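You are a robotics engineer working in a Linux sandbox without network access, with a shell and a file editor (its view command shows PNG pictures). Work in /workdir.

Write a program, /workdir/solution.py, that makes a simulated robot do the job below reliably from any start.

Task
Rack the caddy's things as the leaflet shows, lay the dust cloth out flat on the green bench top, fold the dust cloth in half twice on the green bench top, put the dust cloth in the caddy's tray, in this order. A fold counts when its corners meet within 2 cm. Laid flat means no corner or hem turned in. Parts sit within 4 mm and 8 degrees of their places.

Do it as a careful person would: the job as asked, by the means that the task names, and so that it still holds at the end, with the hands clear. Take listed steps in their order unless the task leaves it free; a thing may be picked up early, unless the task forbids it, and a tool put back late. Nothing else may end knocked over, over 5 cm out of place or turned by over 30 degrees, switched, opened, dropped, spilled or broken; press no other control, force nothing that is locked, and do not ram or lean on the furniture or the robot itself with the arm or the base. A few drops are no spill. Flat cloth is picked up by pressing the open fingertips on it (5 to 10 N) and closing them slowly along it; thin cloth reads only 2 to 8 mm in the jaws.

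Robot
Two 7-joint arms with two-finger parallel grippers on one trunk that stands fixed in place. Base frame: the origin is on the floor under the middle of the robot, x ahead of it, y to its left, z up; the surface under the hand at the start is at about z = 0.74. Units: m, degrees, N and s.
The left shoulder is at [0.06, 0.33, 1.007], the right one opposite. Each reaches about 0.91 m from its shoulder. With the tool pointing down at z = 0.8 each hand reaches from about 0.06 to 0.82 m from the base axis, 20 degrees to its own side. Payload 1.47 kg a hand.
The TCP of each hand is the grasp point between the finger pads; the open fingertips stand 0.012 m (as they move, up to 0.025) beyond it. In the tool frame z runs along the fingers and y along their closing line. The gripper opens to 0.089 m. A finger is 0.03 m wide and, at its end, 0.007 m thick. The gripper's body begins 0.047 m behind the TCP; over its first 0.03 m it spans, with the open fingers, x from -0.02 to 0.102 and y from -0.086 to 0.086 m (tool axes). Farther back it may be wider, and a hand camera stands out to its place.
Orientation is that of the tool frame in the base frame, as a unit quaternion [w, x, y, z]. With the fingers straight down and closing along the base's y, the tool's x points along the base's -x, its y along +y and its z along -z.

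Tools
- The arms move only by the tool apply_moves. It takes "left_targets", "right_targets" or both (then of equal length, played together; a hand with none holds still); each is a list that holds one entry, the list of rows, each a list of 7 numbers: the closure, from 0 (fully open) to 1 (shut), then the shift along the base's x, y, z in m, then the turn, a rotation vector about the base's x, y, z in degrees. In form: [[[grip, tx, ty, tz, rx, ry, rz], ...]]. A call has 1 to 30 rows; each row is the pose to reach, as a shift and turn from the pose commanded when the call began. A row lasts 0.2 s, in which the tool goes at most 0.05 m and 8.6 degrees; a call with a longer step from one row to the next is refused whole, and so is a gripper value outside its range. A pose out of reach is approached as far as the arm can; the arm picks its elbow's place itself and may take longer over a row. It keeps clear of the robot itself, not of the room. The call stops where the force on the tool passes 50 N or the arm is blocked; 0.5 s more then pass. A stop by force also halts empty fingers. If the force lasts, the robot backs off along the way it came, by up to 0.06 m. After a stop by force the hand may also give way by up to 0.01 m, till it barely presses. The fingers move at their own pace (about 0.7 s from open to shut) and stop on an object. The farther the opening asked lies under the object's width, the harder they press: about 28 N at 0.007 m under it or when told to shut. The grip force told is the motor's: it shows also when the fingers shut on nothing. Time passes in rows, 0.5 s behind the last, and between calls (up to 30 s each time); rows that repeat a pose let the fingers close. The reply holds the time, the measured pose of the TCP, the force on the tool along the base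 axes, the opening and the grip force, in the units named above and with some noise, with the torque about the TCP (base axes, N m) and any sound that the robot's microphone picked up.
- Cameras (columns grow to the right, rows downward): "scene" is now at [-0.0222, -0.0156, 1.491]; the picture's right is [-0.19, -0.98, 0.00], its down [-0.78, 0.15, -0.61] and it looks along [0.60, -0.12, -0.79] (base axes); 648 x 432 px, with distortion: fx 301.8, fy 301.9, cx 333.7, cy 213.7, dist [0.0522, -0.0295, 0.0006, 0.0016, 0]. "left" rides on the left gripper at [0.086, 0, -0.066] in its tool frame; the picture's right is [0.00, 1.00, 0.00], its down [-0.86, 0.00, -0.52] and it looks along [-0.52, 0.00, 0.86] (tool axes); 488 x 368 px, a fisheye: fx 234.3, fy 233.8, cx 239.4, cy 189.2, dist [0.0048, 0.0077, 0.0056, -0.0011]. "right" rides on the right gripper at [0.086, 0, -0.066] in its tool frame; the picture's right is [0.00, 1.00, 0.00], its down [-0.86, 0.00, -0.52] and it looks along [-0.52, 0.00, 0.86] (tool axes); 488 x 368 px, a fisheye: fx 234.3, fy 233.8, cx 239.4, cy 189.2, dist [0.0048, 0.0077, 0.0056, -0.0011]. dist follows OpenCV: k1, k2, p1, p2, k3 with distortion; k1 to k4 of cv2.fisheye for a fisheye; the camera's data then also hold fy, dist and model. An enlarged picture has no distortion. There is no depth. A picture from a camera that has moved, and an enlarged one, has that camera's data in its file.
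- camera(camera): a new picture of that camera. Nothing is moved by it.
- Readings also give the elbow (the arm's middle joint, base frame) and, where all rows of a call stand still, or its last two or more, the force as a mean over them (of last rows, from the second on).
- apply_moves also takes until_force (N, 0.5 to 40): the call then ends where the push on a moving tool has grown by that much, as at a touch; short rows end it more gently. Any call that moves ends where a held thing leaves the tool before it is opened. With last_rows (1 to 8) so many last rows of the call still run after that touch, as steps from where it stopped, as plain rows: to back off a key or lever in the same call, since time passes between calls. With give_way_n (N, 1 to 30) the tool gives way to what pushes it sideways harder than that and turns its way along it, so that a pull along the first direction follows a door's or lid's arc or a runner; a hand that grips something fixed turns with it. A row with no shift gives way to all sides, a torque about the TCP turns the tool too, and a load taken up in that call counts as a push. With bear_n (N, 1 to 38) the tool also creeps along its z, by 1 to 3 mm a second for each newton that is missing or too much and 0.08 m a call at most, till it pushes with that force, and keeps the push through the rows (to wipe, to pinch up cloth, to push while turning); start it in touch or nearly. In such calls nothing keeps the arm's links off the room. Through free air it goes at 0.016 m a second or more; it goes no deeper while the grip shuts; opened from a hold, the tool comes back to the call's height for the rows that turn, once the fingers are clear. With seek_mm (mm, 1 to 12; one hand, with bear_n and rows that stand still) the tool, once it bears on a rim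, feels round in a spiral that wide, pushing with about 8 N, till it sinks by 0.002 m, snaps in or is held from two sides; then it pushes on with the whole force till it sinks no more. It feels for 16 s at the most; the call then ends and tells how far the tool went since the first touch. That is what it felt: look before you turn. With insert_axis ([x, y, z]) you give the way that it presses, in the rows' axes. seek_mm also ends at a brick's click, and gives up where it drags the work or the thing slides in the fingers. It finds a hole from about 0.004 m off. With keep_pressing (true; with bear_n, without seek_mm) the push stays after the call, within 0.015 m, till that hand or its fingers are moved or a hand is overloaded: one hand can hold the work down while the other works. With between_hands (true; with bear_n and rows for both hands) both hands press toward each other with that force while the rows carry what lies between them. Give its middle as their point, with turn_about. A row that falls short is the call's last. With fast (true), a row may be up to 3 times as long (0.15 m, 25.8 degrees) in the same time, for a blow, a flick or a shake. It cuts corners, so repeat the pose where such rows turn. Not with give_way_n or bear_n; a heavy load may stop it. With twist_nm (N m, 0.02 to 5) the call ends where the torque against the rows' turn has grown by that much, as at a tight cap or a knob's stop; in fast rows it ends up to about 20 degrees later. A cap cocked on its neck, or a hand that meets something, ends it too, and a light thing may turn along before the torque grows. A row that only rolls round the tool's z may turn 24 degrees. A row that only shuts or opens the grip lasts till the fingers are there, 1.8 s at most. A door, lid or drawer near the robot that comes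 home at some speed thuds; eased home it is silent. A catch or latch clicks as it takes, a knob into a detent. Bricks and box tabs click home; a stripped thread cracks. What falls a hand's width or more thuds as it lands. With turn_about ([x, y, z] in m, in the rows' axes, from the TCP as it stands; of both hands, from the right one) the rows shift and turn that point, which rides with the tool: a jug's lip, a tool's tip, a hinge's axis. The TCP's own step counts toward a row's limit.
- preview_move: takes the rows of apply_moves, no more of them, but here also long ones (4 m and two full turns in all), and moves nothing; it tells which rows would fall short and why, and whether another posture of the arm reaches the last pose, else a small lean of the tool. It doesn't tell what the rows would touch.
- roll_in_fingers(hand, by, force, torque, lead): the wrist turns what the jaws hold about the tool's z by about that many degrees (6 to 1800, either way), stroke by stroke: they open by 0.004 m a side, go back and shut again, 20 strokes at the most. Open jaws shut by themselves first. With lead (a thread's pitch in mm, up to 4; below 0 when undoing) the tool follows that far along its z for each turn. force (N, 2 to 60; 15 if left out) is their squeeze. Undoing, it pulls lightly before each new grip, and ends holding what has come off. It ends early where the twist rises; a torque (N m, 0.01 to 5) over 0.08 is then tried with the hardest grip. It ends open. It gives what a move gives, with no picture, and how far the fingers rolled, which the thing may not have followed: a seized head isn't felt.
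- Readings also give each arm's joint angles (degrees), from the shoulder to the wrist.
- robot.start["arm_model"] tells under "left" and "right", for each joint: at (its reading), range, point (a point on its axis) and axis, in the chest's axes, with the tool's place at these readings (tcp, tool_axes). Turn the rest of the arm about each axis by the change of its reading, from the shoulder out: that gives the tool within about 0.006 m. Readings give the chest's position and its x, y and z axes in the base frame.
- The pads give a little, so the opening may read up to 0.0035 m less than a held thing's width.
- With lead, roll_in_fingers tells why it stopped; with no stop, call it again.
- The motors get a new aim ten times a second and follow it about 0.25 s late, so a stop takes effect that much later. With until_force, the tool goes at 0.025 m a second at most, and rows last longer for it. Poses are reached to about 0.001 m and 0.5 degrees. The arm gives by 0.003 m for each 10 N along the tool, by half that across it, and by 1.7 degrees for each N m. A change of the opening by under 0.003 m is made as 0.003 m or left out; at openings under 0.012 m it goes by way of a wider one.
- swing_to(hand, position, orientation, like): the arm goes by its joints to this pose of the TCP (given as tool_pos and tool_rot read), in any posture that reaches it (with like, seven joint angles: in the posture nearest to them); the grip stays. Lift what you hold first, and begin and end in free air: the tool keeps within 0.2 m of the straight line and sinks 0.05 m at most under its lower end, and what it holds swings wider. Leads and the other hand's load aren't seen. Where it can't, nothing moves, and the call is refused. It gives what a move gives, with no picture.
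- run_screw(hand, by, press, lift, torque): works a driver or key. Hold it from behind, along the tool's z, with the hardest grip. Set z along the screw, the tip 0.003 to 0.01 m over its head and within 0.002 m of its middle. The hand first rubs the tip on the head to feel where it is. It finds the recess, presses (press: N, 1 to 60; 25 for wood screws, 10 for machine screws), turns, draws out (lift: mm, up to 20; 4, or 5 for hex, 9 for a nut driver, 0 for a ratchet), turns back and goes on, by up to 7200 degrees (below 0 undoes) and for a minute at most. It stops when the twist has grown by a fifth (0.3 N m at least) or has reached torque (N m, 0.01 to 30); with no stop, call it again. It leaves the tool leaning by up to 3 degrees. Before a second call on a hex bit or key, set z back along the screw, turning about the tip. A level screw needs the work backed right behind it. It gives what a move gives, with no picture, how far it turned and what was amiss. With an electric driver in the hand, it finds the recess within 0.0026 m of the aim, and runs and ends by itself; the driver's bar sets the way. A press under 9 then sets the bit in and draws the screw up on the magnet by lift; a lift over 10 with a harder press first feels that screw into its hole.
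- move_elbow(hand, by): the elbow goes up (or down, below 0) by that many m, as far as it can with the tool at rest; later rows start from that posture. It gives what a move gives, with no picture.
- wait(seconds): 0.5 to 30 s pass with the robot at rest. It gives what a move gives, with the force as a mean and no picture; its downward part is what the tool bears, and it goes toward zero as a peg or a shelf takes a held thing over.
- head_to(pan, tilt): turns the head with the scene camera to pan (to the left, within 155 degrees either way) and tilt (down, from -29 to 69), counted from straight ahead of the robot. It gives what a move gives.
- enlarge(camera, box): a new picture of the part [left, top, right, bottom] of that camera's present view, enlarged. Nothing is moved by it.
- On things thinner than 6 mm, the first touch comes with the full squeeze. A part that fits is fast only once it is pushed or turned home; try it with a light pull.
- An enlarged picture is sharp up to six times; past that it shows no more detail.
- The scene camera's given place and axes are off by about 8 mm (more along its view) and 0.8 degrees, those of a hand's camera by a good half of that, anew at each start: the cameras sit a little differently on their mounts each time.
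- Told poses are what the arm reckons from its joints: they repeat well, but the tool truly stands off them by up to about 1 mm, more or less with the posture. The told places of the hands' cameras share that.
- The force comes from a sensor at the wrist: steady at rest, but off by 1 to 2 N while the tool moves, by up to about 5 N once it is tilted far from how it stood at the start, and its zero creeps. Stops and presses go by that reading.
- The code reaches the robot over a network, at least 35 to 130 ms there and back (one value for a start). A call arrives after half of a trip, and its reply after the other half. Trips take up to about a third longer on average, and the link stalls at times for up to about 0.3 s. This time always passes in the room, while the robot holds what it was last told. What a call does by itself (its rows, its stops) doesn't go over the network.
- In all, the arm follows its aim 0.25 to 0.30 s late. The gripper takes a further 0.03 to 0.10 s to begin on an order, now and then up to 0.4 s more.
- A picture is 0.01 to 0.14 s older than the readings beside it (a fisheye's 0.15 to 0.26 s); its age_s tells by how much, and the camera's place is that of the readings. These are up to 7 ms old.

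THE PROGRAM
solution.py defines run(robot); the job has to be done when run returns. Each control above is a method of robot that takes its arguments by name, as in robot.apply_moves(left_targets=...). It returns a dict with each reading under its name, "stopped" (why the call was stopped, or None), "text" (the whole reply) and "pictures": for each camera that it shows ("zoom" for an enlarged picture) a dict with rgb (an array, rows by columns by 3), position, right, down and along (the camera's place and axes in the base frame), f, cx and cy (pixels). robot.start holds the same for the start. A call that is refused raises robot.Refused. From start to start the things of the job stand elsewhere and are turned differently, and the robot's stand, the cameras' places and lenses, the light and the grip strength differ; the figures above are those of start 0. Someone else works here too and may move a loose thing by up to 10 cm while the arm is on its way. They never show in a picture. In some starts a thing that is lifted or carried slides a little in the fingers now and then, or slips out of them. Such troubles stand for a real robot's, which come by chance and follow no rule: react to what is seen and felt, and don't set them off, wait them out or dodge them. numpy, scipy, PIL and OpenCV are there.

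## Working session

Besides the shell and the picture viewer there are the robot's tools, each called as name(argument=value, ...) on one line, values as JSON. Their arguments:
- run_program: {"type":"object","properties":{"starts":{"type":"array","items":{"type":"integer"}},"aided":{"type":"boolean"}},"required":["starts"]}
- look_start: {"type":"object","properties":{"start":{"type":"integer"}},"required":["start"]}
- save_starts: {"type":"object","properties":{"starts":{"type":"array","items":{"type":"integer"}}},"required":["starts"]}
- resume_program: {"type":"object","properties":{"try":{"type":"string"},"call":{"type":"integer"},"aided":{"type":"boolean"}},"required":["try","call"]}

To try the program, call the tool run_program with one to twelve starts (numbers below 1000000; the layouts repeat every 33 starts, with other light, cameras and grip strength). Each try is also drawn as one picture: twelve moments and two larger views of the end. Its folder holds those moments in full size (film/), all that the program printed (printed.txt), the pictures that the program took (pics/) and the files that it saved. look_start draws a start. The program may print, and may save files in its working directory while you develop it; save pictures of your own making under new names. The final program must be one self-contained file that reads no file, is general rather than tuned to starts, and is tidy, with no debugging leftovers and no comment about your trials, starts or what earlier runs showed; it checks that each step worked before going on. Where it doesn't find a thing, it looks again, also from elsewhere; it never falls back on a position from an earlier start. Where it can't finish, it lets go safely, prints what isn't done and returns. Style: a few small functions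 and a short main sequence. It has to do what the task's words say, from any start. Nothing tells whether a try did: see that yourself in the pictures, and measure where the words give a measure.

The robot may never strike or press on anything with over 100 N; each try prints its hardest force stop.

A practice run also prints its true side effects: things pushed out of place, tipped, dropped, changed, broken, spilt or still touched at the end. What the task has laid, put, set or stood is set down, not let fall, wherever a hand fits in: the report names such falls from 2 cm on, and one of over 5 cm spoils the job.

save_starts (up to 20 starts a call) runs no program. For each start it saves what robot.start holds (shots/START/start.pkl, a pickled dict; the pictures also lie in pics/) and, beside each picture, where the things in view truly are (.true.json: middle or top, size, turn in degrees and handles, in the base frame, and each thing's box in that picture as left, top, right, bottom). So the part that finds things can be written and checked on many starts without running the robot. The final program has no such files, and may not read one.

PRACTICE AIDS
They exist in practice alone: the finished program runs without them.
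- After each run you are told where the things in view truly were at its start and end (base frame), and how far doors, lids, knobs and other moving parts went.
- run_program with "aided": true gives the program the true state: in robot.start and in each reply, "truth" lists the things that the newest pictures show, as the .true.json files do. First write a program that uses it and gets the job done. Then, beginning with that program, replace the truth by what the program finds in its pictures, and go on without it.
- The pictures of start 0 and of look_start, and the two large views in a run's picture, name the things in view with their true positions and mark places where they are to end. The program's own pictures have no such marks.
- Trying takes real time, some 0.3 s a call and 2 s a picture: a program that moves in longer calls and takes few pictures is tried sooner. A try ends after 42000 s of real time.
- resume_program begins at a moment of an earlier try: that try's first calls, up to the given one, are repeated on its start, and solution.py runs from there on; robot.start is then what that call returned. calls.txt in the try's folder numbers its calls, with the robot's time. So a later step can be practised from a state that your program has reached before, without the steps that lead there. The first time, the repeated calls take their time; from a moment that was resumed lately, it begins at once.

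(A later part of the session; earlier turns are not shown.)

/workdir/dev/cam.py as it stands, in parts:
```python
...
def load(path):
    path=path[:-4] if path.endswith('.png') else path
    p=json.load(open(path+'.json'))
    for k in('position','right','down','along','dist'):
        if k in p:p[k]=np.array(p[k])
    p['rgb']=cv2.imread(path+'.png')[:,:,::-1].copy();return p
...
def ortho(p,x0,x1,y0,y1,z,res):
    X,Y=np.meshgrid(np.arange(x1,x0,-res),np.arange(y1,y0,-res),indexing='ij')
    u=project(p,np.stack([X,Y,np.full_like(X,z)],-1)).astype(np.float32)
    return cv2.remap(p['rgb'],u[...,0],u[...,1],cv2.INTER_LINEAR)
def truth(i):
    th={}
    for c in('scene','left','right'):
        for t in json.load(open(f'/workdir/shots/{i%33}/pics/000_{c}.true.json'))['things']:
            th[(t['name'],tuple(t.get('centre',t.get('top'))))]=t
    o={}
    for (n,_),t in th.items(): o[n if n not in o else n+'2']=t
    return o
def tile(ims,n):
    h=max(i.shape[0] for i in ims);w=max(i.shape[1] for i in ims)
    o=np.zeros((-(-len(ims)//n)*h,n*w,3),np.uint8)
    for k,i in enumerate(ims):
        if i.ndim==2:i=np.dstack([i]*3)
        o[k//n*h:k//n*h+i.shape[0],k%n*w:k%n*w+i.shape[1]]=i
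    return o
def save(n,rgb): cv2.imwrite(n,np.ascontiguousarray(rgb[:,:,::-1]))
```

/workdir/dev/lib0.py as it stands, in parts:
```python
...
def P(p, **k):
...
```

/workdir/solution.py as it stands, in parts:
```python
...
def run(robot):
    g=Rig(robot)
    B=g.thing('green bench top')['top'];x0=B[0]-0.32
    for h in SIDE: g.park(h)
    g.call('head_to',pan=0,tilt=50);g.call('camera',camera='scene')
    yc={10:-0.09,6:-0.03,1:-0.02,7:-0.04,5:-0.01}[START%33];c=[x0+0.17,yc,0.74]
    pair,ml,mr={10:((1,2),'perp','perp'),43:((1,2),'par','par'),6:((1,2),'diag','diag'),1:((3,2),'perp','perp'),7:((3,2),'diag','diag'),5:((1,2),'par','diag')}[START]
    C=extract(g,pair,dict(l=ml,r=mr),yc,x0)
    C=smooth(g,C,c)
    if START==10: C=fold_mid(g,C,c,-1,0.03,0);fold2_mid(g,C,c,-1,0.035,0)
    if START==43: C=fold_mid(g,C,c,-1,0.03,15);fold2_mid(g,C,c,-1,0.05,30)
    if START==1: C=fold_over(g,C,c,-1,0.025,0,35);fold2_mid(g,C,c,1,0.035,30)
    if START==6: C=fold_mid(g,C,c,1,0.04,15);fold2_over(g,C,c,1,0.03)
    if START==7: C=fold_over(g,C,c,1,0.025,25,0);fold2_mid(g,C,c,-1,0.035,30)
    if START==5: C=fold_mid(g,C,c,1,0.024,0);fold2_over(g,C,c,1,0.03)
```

```bash
cd /workdir; cat dev/cam.py dev/kin.py dev/show.py dev/fake.py dev/x.sh
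```

```text
import numpy as np, cv2, json, pickle, glob
def load(path):
    path=path[:-4] if path.endswith('.png') else path
    p=json.load(open(path+'.json'))
    for k in('position','right','down','along','dist'):
        if k in p:p[k]=np.array(p[k])
    p['rgb']=cv2.imread(path+'.png')[:,:,::-1].copy();return p
def project(p,X):
    d=np.asarray(X,float)-p['position'];z=d@p['along'];x=d@p['right']/z;y=d@p['down']/z
    m=p.get('model');k=p.get('dist')
    if m=='fisheye':
        r=np.hypot(x,y)+1e-12;t=np.arctan2(r*np.abs(z),z);t2=t*t;s=np.sign(z)*t*(1+t2*(k[0]+t2*(k[1]+t2*(k[2]+t2*k[3]))))/r;x=x*s;y=y*s
    elif m=='radial':
        r2=np.minimum(x*x+y*y,2.5);s=1+r2*(k[0]+r2*(k[1]+r2*k[4]));x,y=x*s+2*k[2]*x*y+k[3]*(r2+2*x*x),y*s+k[2]*(r2+2*y*y)+2*k[3]*x*y
    return np.stack([p['cx']+p['f']*x,p['cy']+p.get('fy',p['f'])*y],-1)
def ortho(p,x0,x1,y0,y1,z,res):
    X,Y=np.meshgrid(np.arange(x1,x0,-res),np.arange(y1,y0,-res),indexing='ij')
    u=project(p,np.stack([X,Y,np.full_like(X,z)],-1)).astype(np.float32)
    return cv2.remap(p['rgb'],u[...,0],u[...,1],cv2.INTER_LINEAR)
def truth(i):
    th={}
    for c in('scene','left','right'):
        for t in json.load(open(f'/workdir/shots/{i%33}/pics/000_{c}.true.json'))['things']:
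            th[(t['name'],tuple(t.get('centre',t.get('top'))))]=t
    o={}
    for (n,_),t in th.items(): o[n if n not in o else n+'2']=t
    return o
def tile(ims,n):
    h=max(i.shape[0] for i in ims);w=max(i.shape[1] for i in ims)
    o=np.zeros((-(-len(ims)//n)*h,n*w,3),np.uint8)
    for k,i in enumerate(ims):
        if i.ndim==2:i=np.dstack([i]*3)
        o[k//n*h:k//n*h+i.shape[0],k%n*w:k%n*w+i.shape[1]]=i
    return o
def save(n,rgb): cv2.imwrite(n,np.ascontiguousarray(rgb[:,:,::-1]))
import numpy as np, pickle
from scipy.spatial.transform import Rotation as Rot
class Arm:
    def __init__(s,m,chest):
        s.at=np.array(m['at']);s.rng=np.array(m['range']);s.pt=np.array(m['point'])+chest;s.ax=np.array(m['axis']);s.ax/=np.linalg.norm(s.ax,axis=1)[:,None]
        s.tcp=np.array(m['tcp'])+chest;s.R=np.array(m['tool_axes']).T
    def fk(s,q):
        R=np.eye(3);t=np.zeros(3);pts=[];axs=[]
        Rs=Rot.from_rotvec(s.ax*np.radians(q-s.at)[:,None]).as_matrix()
        for i in range(7):
            pts.append(R@s.pt[i]+t);axs.append(R@s.ax[i])
            t=t+R@(s.pt[i]-Rs[i]@s.pt[i]);R=R@Rs[i]
        return R@s.tcp+t,R@s.R,np.array(pts),np.array(axs)
    def ik(s,p,R,q0,n=60):
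        q=np.array(q0,float)
        for _ in range(n):
            P,Q,pts,axs=s.fk(q)
            e=np.r_[p-P,0.3*Rot.from_matrix(R@Q.T).as_rotvec()]
            if np.linalg.norm(e)<2e-4: break
            J=np.r_[np.cross(axs,P-pts).T,0.3*axs.T]
            dq=np.degrees(J.T@np.linalg.solve(J@J.T+4e-4*np.eye(6),e))
            q=np.clip(q+dq*min(1,20/np.abs(dq).max()),s.rng[:,0]+2,s.rng[:,1]-2)
        return q,np.linalg.norm(e)
def down(yaw,lean=0,toward=0):
    R=Rot.from_euler('z',yaw,degrees=True)*Rot.from_euler('x',180,degrees=True)
    a=np.radians(toward)
    return (Rot.from_rotvec(np.radians(lean)*np.array([np.sin(a),-np.cos(a),0]))*R).as_matrix()
def arms(i=0):
    d=pickle.load(open(f'/workdir/shots/{i}/start.pkl','rb'))
    return {h:Arm(d['arm_model'][h],np.array(d['chest position'])) for h in('left','right')}
if __name__=='__main__':
    A=arms()
    d=pickle.load(open(f'/workdir/shots/9/start.pkl','rb'))
    for h in A: print(A[h].fk(np.array(d[h+'_joint angles']))[:2],d[h+'_tool_pos'])
    for h,sg in(('left',1),('right',-1)):
        q,e=A[h].ik(np.array([0.25,0.65*sg,1.05]),down(60*sg),[-60,-15,0,115,0,80,0]);print(h,q.round(),e)
    for z in(0.75,0.85,0.95,1.05):
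      for lean in(0,15,30,45,60):
        r=0.5;q=np.array([0,0,0,110,0,60,0.])
        while True:
            q2,e=A['right'].ik(np.array([0.06+r,-0.33,z]),down(0,lean),q)
            if e>1e-3:break
            q=q2;r+=0.005
        print(z,lean,round(r-0.005,3),q.round(),end=' | ')
      print()
import sys,glob
sys.path.insert(0,'/workdir/dev')
from cam import *
d=sorted(glob.glob('/workdir/runs/*'+sys.argv[1]+'*'))[-1] if not sys.argv[1].startswith('L') else sorted(glob.glob('/workdir/runs/*'))[-1]
fs=[f for f in sorted(glob.glob(d+'/pics/*.png')) if not f.split('/')[-1].startswith('000')]
sel=sys.argv[2] if len(sys.argv)>2 else ':'
kind=sys.argv[5] if len(sys.argv)>5 else ''
fs=[f for f in fs if kind in f.split('/')[-1]]
fs=eval(f'fs[{sel}]') if ':' in sel else [fs[int(i)] for i in sel.split(',')]
n=int(sys.argv[3]) if len(sys.argv)>3 else 3; s=float(sys.argv[4]) if len(sys.argv)>4 else 0.75
ims=[]
for f in fs:
    i=cv2.resize(cv2.imread(f),None,fx=s,fy=s,interpolation=cv2.INTER_AREA if s<1 else cv2.INTER_CUBIC);cv2.putText(i,f.split('/')[-1][:-4],(3,14),0,0.45,(0,255,255),1);ims.append(i)
cv2.imwrite('/tmp/a.png',tile(ims,n));print(d,len(fs))
"""Kinematic stand-in for the robot: checks calls for form, step limits and reach; no physics."""
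import sys,os,pickle,json,numpy as np
sys.path.insert(0,'/workdir/dev')
from scipy.spatial.transform import Rotation as Rot
import kin,cam
class Fake:
    class Refused(Exception):pass
    def __init__(s,i):
        s.start=pickle.load(open(f'/workdir/shots/{i%33}/start.pkl','rb'));s.r={k:v for k,v in s.start.items()};s.start['truth']=s.r['truth']=list(cam.truth(i).values());s.A=kin.arms(i%33);s.calls=0;s.bad=0
    def pose(s,h):
        w,x,y,z=s.r[h+'_tool_rot'];return np.array(s.r[h+'_tool_pos']),Rot.from_quat([x,y,z,w])
    def set(s,h,p,R,q0=None):
        q,e=s.A[h].ik(p,R.as_matrix(),s.r[h+'_joint angles'] if q0 is None else q0)
        if e>0.002: s.bad+=1;print('UNREACHABLE call',s.calls,h,p.round(3),round(e,3),q.round()) if s.bad<6 else 0
        x,y,z,w=R.as_quat();s.r[h+'_tool_pos']=p.tolist();s.r[h+'_tool_rot']=[w,x,y,z];s.r[h+'_joint angles']=q.tolist()
    def clear(s):
        P=[]
        for h in s.A:
            t,R,pts,_=s.A[h].fk(np.array(s.r[h+'_joint angles']));c=[pts[3],pts[5],pts[6],t-0.06*R[:,2]]
            P.append(np.concatenate([np.linspace(a,b,8) for a,b in zip(c,c[1:])]))
        d=np.linalg.norm(P[0][:,None]-P[1],axis=2).min()
        if d<0.13: print('ARMS CLOSE call',s.calls,round(d,3))
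    def apply_moves(s,**k):
        s.calls+=1
        for h in s.A:
            if h+'_targets' in k:
                rows=np.array(k[h+'_targets'][0]);assert 1<=len(rows)<=30 and np.isfinite(rows).all();p,R=s.pose(h);a=np.zeros(7)
                for r in rows:
                    assert np.linalg.norm(r[1:4]-a[1:4])<=0.05 and np.degrees((Rot.from_rotvec(r[4:],degrees=True)*Rot.from_rotvec(a[4:],degrees=True).inv()).magnitude())<=8.6,(a,r);a=r
                    s.set(h,p+r[1:4],Rot.from_rotvec(r[4:],degrees=True)*R)
        s.clear();s.r['t']+=0.2*len(rows)+0.6;return dict(s.r)
    def swing_to(s,hand,position,orientation,like=None):
        s.calls+=1;w,x,y,z=orientation;s.set(hand,np.array(position),Rot.from_quat([x,y,z,w]),like);s.clear();s.r['t']+=3;return dict(s.r)
    def enlarge(s,**k): s.calls+=1;return dict(s.r,pictures={'zoom':s.start['pictures']['scene']})
    def __getattr__(s,n): return lambda **k: dict(s.r)
if __name__=='__main__':
    for i in map(int,sys.argv[1:]):
        os.makedirs(f'/tmp/f/start{i}',exist_ok=True);os.chdir(f'/tmp/f/start{i}');ns={};exec(open('/workdir/solution.py').read(),ns);f=Fake(i)
        if 'look' in ns:
            def look(g,c,tag,r=0):
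                c=np.array(c)
                if tag=='fold1': f2=0.15*(1 if i in(10,43,7) else -1);return np.array([[c[0]+f2,c[1]+y,0.74] for y in(.15,.15,-.15,-.15)])
                return np.array([[c[0]+a,c[1]+b,0.74] for a,b in((.15,.15),(-.15,.15),(-.15,-.15),(.15,-.15))])
            ns['look']=look;ns['Rig'].cloth=lambda *a:None
        ns['Rig'].log=lambda *a:None;ns['run'](f);print(i,'t',round(f.r['t']),'calls',f.calls)
#!/bin/bash
cat /workdir/dev/lib0.py - > /workdir/solution.py
```

```bash
cd /workdir; for s in 10 5; do ls runs/008_start$s/pics | head -60; cat runs/008_start$s/log.txt 2>/dev/null | head -60; done; python3 dev/show.py 008_start10 : 4 0.6
```

```text
000_left.json
000_left.png
000_right.json
000_right.png
000_scene.json
000_scene.png
005_scene.json
005_scene.png
013_left.json
013_left.png
014_right.json
014_right.png
020_scene.json
020_scene.png
021_zoom.json
021_zoom.png
029_zoom.json
029_zoom.png
037_zoom.json
037_zoom.png
044_zoom.json
044_zoom.png
047_zoom.json
047_zoom.png
055_zoom.json
055_zoom.png
062_zoom.json
062_zoom.png
071_zoom.json
071_zoom.png
079_zoom.json
079_zoom.png
bear t=18.3 l:[0.5126, 0.3794, 0.7797] [-5.0, 0.0, -0.0] F[-0.4, -0.1, 6.8] w0.0276 g0.4 r:[0.4675, 0.2095, 0.7704] [-7.0, 0.0, 0.0] F[-0.7, -1.1, 6.2] w0.028 g0.7 
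shut t=25.1 l:[0.5128, 0.3794, 0.7695] [-5.0, 0.0, -0.0] F[-0.5, 0.0, 6.6] w0.0 g19.7 r:[0.4682, 0.2104, 0.7704] [-6.0, 0.0, 0.0] F[0.1, -0.1, 7.1] w0.0024 g8.0 
lift t=26.7 l:[0.5103, 0.379, 0.8841] [-5.0, -0.0, -0.0] F[-0.1, 0.1, -0.6] w0.0 g19.8 r:[0.4671, 0.2083, 0.8845] [-6.0, -0.0, 0.0] F[0.3, 0.0, -0.5] w0.0024 g8.8 
 cloth [[0.713, 0.371, 0.745], [0.5, 0.398, 0.745], [0.452, 0.21, 0.858], [0.67, 0.155, 0.745]] 0.871 0.46 {}
hang t=32.7 l:[0.4997, 0.0253, 1.0956] [9.0, -0.0, -0.0] F[0.1, 0.1, 0.1] w0.0 g20.1 r:[0.5001, -0.2035, 1.0962] [7.0, 0.0, 0.0] F[0.1, 0.0, -0.2] w0.0024 g7.6 
taut t=35.9 l:[0.5, 0.0639, 1.0937] [9.0, -0.0, -0.0] F[0.2, 0.1, 0.0] w0.0 g19.4 r:[0.5, -0.2457, 1.0944] [8.0, 0.0, 0.0] F[0.1, 0.1, -0.2] w0.0024 g7.9 
taut cloth [[0.535, -0.006, 0.741], [0.458, -0.3, 0.772], [0.485, -0.248, 1.067], [0.492, -0.295, 0.749]] 1.081 0.22 {}
laid t=43.1 l:[0.4259, 0.0581, 0.7726] [9.0, -0.0, -0.0] F[0.0, 0.2, 0.1] w0.0 g19.6 r:[0.4258, -0.2386, 0.7722] [7.0, 0.0, 0.0] F[0.4, 0.0, 0.7] w0.0024 g7.8 
laid cloth [[0.557, -0.115, 0.741], [0.711, -0.328, 0.741], [0.411, -0.24, 0.745], [0.731, -0.311, 0.744]] 0.777 0.39 {}
unpinch t=45.7 l:[0.4236, 0.0735, 0.7641] [9.0, 0.0, -0.0] F[0.1, -1.7, 2.8] w0.034 g0.0 r:[0.4292, -0.255, 0.767] [7.0, 0.0, 0.0] F[-0.1, 0.8, 2.8] w0.0336 g0.6 
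flat0 cloth [[0.557, -0.115, 0.741], [0.711, -0.328, 0.741], [0.409, -0.257, 0.741], [0.731, -0.311, 0.744]] 0.776 0.39 {}
drag (3, 2) {'left': array([0.169, 0.048]), 'right': array([-0.015, -0.043])}
dragged t=60.9 l:[0.6355, -0.1096, 0.7654] [0.0, 0.0, -0.0] F[0.1, -0.6, 3.2] w0.0 g21.5 r:[0.6893, -0.3338, 0.7662] [-0.0, 0.0, 0.0] F[1.7, 4.3, 3.5] w0.0 g22.2 
smooth cloth [[0.622, -0.087, 0.741], [0.704, -0.346, 0.741], [0.408, -0.252, 0.741], [0.724, -0.331, 0.744]] 0.778 0.4 {}
drag (0, 1) {'left': array([-0.052,  0.138]), 'right': array([ 0.007, -0.162])}
stopped: row 1 (left hand): the arm was blocked (hand on the other arm); 
dragged t=73.2 l:[0.4521, -0.0573, 0.8094] [1.0, 0.0, -1.0] F[-0.1, -0.1, 0.1] w0.0 g21.7 r:[0.5358, -0.452, 0.8218] [-1.0, 0.0, 2.0] F[0.6, 0.0, 0.0] w0.0 g22.0 
smooth cloth [[0.622, -0.087, 0.741], [0.704, -0.346, 0.741], [0.408, -0.252, 0.741], [0.724, -0.331, 0.744]] 0.778 0.4 {}
flat1 cloth [[0.622, -0.087, 0.741], [0.704, -0.346, 0.741], [0.408, -0.252, 0.741], [0.724, -0.331, 0.744]] 0.778 0.4 {}
bear t=85.4 l:[0.5227, -0.1848, 0.8382] [108.0, 0.0, -2.0] F[-5.8, 18.4, 0.0] w0.0296 g0.0 r:[0.5529, -0.2851, 0.8313] [-73.0, -0.0, 2.0] F[6.6, -18.5, 0.0] w0.03 g0.0 
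shut t=87.2 l:[0.5226, -0.1852, 0.8287] [108.0, 0.0, -2.0] F[-5.6, 18.6, 0.1] w0.0 g20.1 r:[0.5527, -0.2855, 0.822] [-73.0, -1.0, 2.0] F[5.8, -18.5, 0.0] w0.0 g20.8 
up t=89.0 l:[0.5234, -0.1867, 0.9434] [108.0, 2.0, -3.0] F[-5.6, 18.0, 0.7] w0.0 g20.0 r:[0.5519, -0.2849, 0.938] [-73.0, -1.0, 2.0] F[6.1, -17.7, -1.2] w0.0 g20.9 
up cloth [[0.622, -0.087, 0.741], [0.704, -0.346, 0.741], [0.408, -0.252, 0.741], [0.724, -0.331, 0.744]] 0.778 0.4 {}
down t=93.1 l:[0.4163, -0.217, 0.7766] [107.0, 1.0, -3.0] F[-4.7, 20.2, 8.0] w0.0 g20.0 r:[0.4471, -0.3156, 0.7721] [-73.0, -0.0, 2.0] F[5.2, -20.2, -7.9] w0.0 g21.1 
down cloth [[0.622, -0.087, 0.741], [0.704, -0.346, 0.741], [0.408, -0.252, 0.741], [0.724, -0.331, 0.744]] 0.778 0.4 {}
fold1 cloth [[0.622, -0.087, 0.741], [0.704, -0.346, 0.741], [0.408, -0.252, 0.741], [0.724, -0.331, 0.744]] 0.778 0.4 {}
bear t=112.5 l:[0.5825, -0.2907, 0.8816] [-130.0, -22.0, -66.0] F[0.1, 6.4, 0.9] w0.034 g0.0 
shut t=114.1 l:[0.5818, -0.2909, 0.8809] [-130.0, -22.0, -65.0] F[0.1, 6.3, 0.8] w0.0 g21.8 
up t=115.4 l:[0.5797, -0.2902, 0.9213] [-130.0, -18.0, -70.0] F[-0.1, 6.8, 0.3] w0.0 g21.4 
up cloth [[0.622, -0.087, 0.741], [0.704, -0.346, 0.741], [0.408, -0.252, 0.741], [0.724, -0.331, 0.744]] 0.778 0.4 {}
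down t=122.8 l:[0.4997, -0.2209, 0.7647] [-130.0, -21.0, -66.0] F[1.2, 5.5, 5.9] w0.0 g21.4 
down cloth [[0.62, -0.086, 0.741], [0.698, -0.345, 0.741], [0.403, -0.237, 0.741], [0.72, -0.331, 0.744]] 0.778 0.4 {}
fold2 cloth [[0.619, -0.07, 0.741], [0.656, -0.344, 0.741], [0.375, -0.2, 0.738], [0.678, -0.333, 0.746]] 0.773 0.41 {}
000_left.json
000_left.png
000_right.json
000_right.png
000_scene.json
000_scene.png
005_scene.json
005_scene.png
013_left.json
013_left.png
014_right.json
014_right.png
020_scene.json
020_scene.png
021_zoom.json
021_zoom.png
029_zoom.json
029_zoom.png
037_zoom.json
037_zoom.png
045_zoom.json
045_zoom.png
048_zoom.json
048_zoom.png
056_zoom.json
056_zoom.png
064_zoom.json
064_zoom.png
072_zoom.json
072_zoom.png
077_zoom.json
077_zoom.png
stopped: row 4 (left hand): the force on the tool passed its limit at 50 
bear t=17.2 l:[0.5212, 0.4833, 0.7708] [84.0, 0.0, -0.0] F[-0.4, -0.7, 5.6] w0.0279 g0.2 r:[0.4948, 0.3045, 0.7841] [42.0, 12.0, 11.0] F[-0.9, -0.9, 5.6] w0.0279 g0.8 
shut t=24.1 l:[0.5221, 0.4827, 0.7705] [83.0, 0.0, -0.0] F[0.1, -0.8, 7.0] w0.0015 g16.6 r:[0.4951, 0.3038, 0.7758] [42.0, 12.0, 10.0] F[0.0, -0.2, 0.5] w0.0 g20.3 
lift t=25.9 l:[0.5201, 0.4828, 0.8867] [83.0, 0.0, 0.0] F[0.9, -0.1, 0.1] w0.0015 g16.2 r:[0.4961, 0.3041, 0.8959] [42.0, 13.0, 12.0] F[-0.5, -0.5, 0.8] w0.0 g20.1 
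 cloth [[0.718, 0.503, 0.745], [0.494, 0.469, 0.84], [0.484, 0.278, 0.758], [0.711, 0.291, 0.745]] 0.865 0.46 {}
hang t=30.5 l:[0.5004, 0.105, 1.0944] [90.0, 0.0, -0.0] F[0.6, 0.1, 0.1] w0.0015 g16.6 r:[0.4999, -0.1239, 1.0952] [49.0, 0.0, 0.0] F[-0.4, 0.7, 0.5] w0.0 g19.9 
taut t=33.0 l:[0.5003, 0.1457, 1.0939] [90.0, 0.0, 0.0] F[0.3, 0.0, -0.5] w0.0015 g16.3 r:[0.5006, -0.1663, 1.094] [49.0, -0.0, 0.0] F[-0.1, -0.1, 0.4] w0.0 g20.2 
taut cloth [[0.429, 0.098, 0.771], [0.474, 0.129, 1.05], [0.41, 0.107, 0.781], [0.58, 0.232, 0.741]] 1.073 0.18 {}
laid t=39.9 l:[0.3756, 0.1372, 0.7736] [90.0, 0.0, 0.0] F[0.5, 0.1, 0.4] w0.0011 g16.0 r:[0.376, -0.1582, 0.773] [49.0, 0.0, -0.0] F[-0.4, -0.3, 0.0] w0.0 g20.6 
laid cloth [[0.604, 0.11, 0.741], [0.403, 0.12, 0.745], [0.578, 0.121, 0.741], [0.624, 0.211, 0.741]] 0.8 0.35 {}
unpinch t=42.5 l:[0.3601, 0.1364, 0.7674] [90.0, 0.0, 0.0] F[1.3, 0.3, 3.5] w0.0337 g0.6 r:[0.3643, -0.1473, 0.765] [49.0, 0.0, -0.0] F[0.7, -2.7, 4.4] w0.0341 g0.3 
flat0 cloth [[0.604, 0.11, 0.741], [0.404, 0.124, 0.746], [0.578, 0.121, 0.741], [0.624, 0.211, 0.741]] 0.799 0.35 {}
drag (3, 2) {'left': array([0.019, 0.099]), 'right': array([ 0.089, -0.117])}
dragged t=58.4 l:[0.6242, 0.2947, 0.7661] [-0.0, 0.0, -0.0] F[0.4, -1.0, 3.5] w0.0 g22.8 r:[0.648, 0.0106, 0.766] [0.0, -0.0, -0.0] F[0.0, -0.1, 0.2] w0.0 g22.3 
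smooth cloth [[0.663, 0.204, 0.752], [0.48, 0.102, 0.745], [0.632, 0.173, 0.741], [0.65, 0.285, 0.741]] 0.781 0.37 {}
drag (0, 1) {'left': array([-0.156,  0.113]), 'right': array([-0.064, -0.   ])}
dragged t=73.9 l:[0.483, 0.3788, 0.7672] [0.0, 0.0, -0.0] F[1.0, -4.7, 4.2] w0.0 g22.8 r:[0.4299, 0.1188, 0.7667] [0.0, 0.0, 0.0] F[1.1, 2.9, 3.3] w0.0 g22.3 
smooth cloth [[0.534, 0.316, 0.748], [0.396, 0.14, 0.741], [0.509, 0.268, 0.741], [0.505, 0.39, 0.741]] 0.79 0.39 {}
flat1 cloth [[0.534, 0.316, 0.748], [0.396, 0.14, 0.741], [0.509, 0.268, 0.741], [0.505, 0.39, 0.741]] 0.79 0.39 {}
bear t=86.7 l:[0.5117, 0.3345, 0.7727] [66.0, 1.0, -0.0] F[-0.1, -0.9, 6.6] w0.0244 g0.1 r:[0.461, 0.2232, 0.7677] [-114.0, -0.0, 0.0] F[-1.2, -1.8, 7.6] w0.0249 g0.5 
shut t=93.5 l:[0.5121, 0.3341, 0.772] [66.0, 0.0, -0.0] F[0.2, -1.6, 7.1] w0.0073 g4.4 r:[0.4604, 0.2241, 0.767] [-114.0, 0.0, 0.0] F[-1.5, -0.3, 6.1] w0.0 g8.5 
stopped: row 4 (left hand): the held thing left the tool; the commanded p
up t=94.9 l:[0.5105, 0.3348, 0.8355] [66.0, 0.0, -0.0] F[0.6, 0.0, 0.2] w0.0 g16.2 r:[0.4603, 0.2214, 0.829] [-114.0, -0.0, -0.0] F[-0.2, -0.3, -0.1] w0.0 g7.8 
up cloth [[0.532, 0.32, 0.746], [0.397, 0.14, 0.741], [0.509, 0.268, 0.741], [0.504, 0.392, 0.741]] 0.78 0.37 {}
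down t=99.6 l:[0.6121, 0.2887, 0.7742] [66.0, 0.0, -0.0] F[0.4, -0.1, 0.5] w0.0 g16.3 r:[0.5599, 0.1779, 0.7744] [-114.0, 2.0, 2.0] F[0.1, -0.2, 0.3] w0.0 g8.5 
down cloth [[0.538, 0.323, 0.75], [0.409, 0.135, 0.741], [0.51, 0.268, 0.741], [0.5, 0.391, 0.742]] 0.778 0.39 {}
fold1 cloth [[0.551, 0.327, 0.743], [0.414, 0.133, 0.741], [0.522, 0.264, 0.741], [0.511, 0.392, 0.741]] 0.773 0.43 {}
bear t=118.1 r:[0.5897, 0.3154, 0.7706] [69.0, 13.0, 32.0] F[-1.1, -1.3, 5.4] w0.0279 g0.6 
shut t=125.2 r:[0.5907, 0.3182, 0.7717] [69.0, 13.0, 32.0] F[-1.4, -1.7, 7.2] w0.0035 g9.7 
over cloth [[0.558, 0.322, 0.743], [0.414, 0.133, 0.741], [0.521, 0.262, 0.741], [0.523, 0.389, 0.741]] 0.776 0.41 {}
fold2 cloth [[0.56, 0.323, 0.744], [0.414, 0.133, 0.741], [0.522, 0.262, 0.741], [0.52, 0.39, 0.741]] 0.775 0.43 {}
/workdir/runs/008_start10 13
```

View /tmp/a.png

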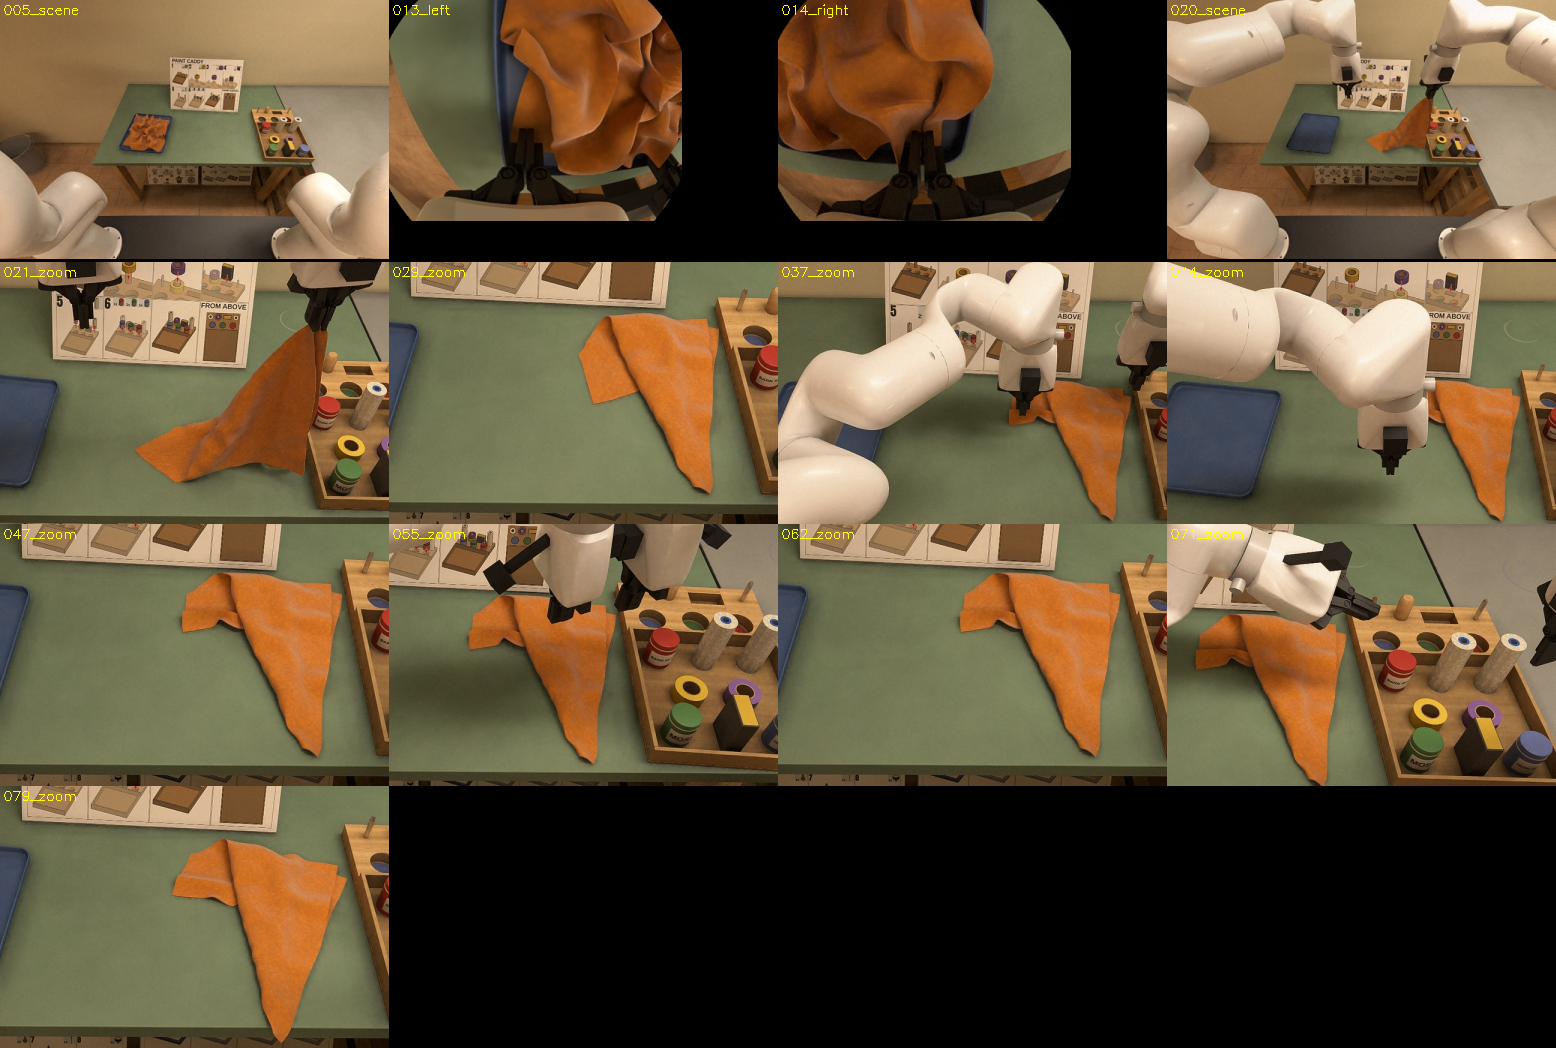

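View /workdir/start0/pics/000_scene.png

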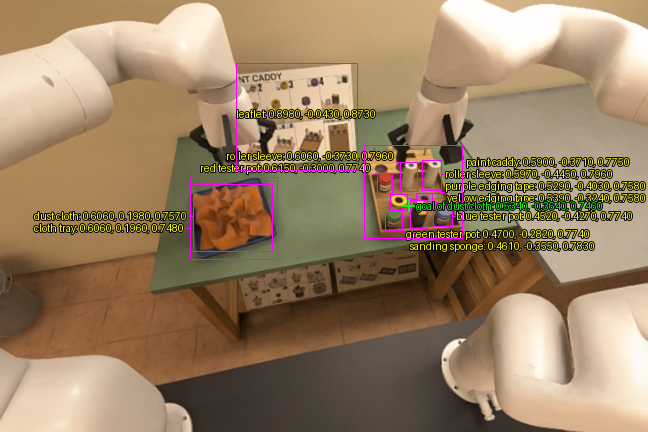

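```bash
cd /workdir; ls runs/007_start0/pics | grep png | tr '\n' ' '; python3 dev/show.py 007_start0 : 6 0.4
```

```text
000_left.png 000_right.png 000_scene.png 005_scene.png 006_zoom.png 007_zoom.png 008_zoom.png 010_right.png 013_right.png 017_right.png 019_right.png 022_right.png 023_zoom.png 027_left.png 029_left.png 033_left.png 036_zoom.png 038_zoom.png 040_zoom.png 043_zoom.png 072_zoom.png 076_zoom.png /workdir/runs/007_start0 19
```

View /tmp/a.png

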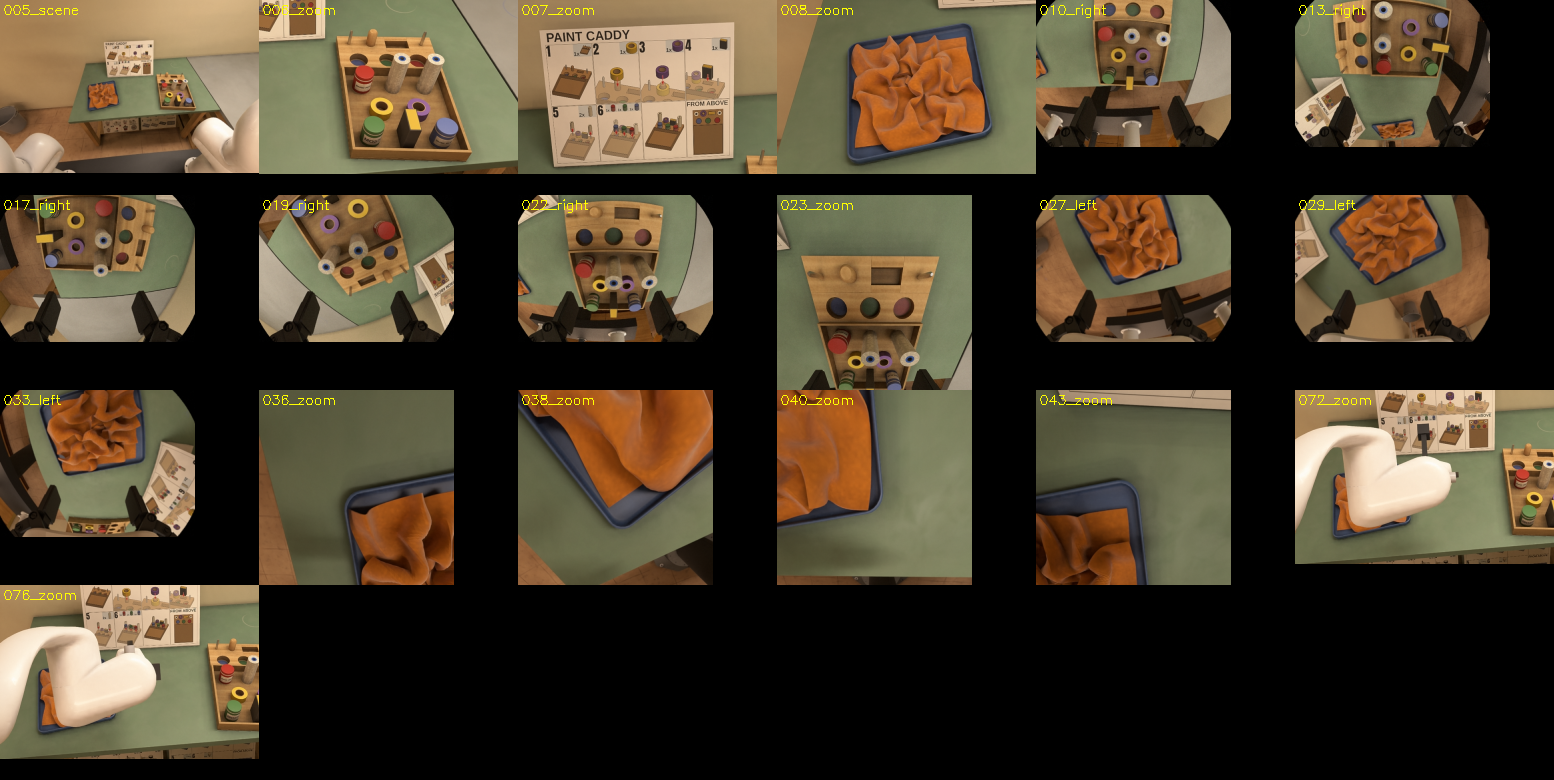

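```bash
cd /workdir; cat > /tmp/o.py <<'E'
import sys; sys.path.insert(0,'/workdir/dev')
from cam import *
t=truth(0); c=np.array(t['dust cloth']['own_corners']); print(c, t['cloth tray'])
m=c.mean(0); ims=[]
for n in('008_zoom','033_left'):
    p=load('runs/007_start0/pics/'+n); ims.append(ortho(p,m[0]-.17,m[0]+.17,m[1]-.17,m[1]+.17,0.75,0.00045))
save('/tmp/a.png',tile(ims,2))
E
python3 /tmp/o.py
```

```text
[[0.7   0.323 0.745]
 [0.493 0.284 0.745]
 [0.498 0.08  0.755]
 [0.723 0.114 0.745]] {'name': 'cloth tray', 'centre': [0.606, 0.196, 0.748], 'size': [0.23, 0.26, 0.016], 'yaw': -81.0, 'tilt': 0, 'foot_top_z': [0.74, 0.756], 'box': [391, 141, 478, 251]}
```

View /tmp/a.png

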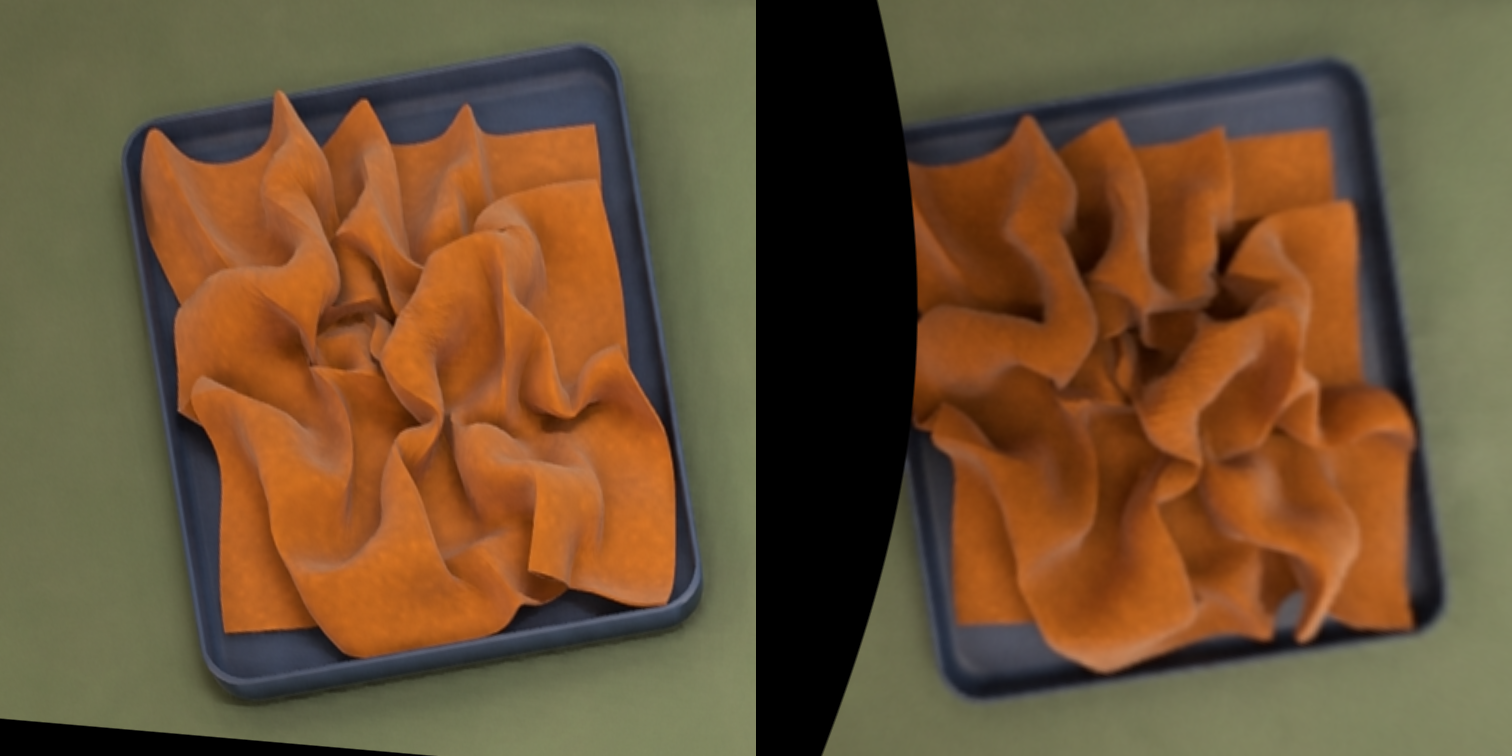

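```bash
cd /workdir; cat > dev/maps.py <<'E'
import sys; sys.path.insert(0,'/workdir/dev')
from cam import *
def U(a): return np.array([np.cos(np.radians(a)),np.sin(np.radians(a))])
def box(c,a,w,h): return np.array([np.array(c[:2])+i*w/2*U(a)+j*h/2*U(a+90) for i,j in((1,1),(1,-1),(-1,-1),(-1,1))])
def layout(i):
    t=truth(i); o={}
    b=t['green bench top']; o['bench']=box(b['top'],b['yaw'],*b['size'][:2])
    c=t["caddy's tray"]; o['caddy']=box(np.array(c['top'][:2])+.057*U(c['yaw']+90),c['yaw'],.236,.35); o['ctray']=box(c['top'],c['yaw'],.222,.222)
    C=np.array(t['dust cloth']['own_corners'])[:,:2]; d=C[3]-C[1]; a=np.degrees(np.arctan2(d[1],d[0]))+36.47-81
    o['tray']=box((C[1]+C[3])/2+np.array([-.002,-.003]),a,.23,.26); o['C']=C
    if 'leaflet' in t: l=t['leaflet']; o['leaf']=box(l['centre'],l['yaw'],*l['size'][:2])
    return o
if __name__=='__main__':
    ims=[]
    for i in range(33):
        im=np.full((190,260,3),255,np.uint8); px=lambda P:np.int32(np.c_[130-P[:,1]*160,195-P[:,0]*160]); o=layout(i)
        for k,col in(('bench',(150,200,150)),('caddy',(200,150,80)),('ctray',(150,100,50)),('tray',(60,80,200)),('leaf',(90,90,90))):
            if k in o: cv2.fillPoly(im,[px(o[k])],col)
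        for s in(1,-1): cv2.circle(im,tuple(map(int,px(np.array([[.06,.33*s]]))[0])),int(.725*160),(255,0,0),1)
        cv2.putText(im,str(i),(3,15),0,.5,(0,0,0),1); ims.append(im)
    save('/tmp/a.png',tile(ims,6)); print(truth(0)['green bench top'],truth(0)['leaflet'])
E
python3 dev/maps.py
```

```text
{'name': 'green bench top', 'top': [0.721, -0.12, 0.74], 'size': [1.05, 0.64], 'yaw': -90.0} {'name': 'leaflet', 'centre': [0.898, -0.043, 0.873], 'size': [0.42, 0.193, 0.265], 'yaw': -92.0, 'tilt': 0, 'foot_top_z': [0.74, 1.005], 'box': [251, 255, 418, 390]}
```

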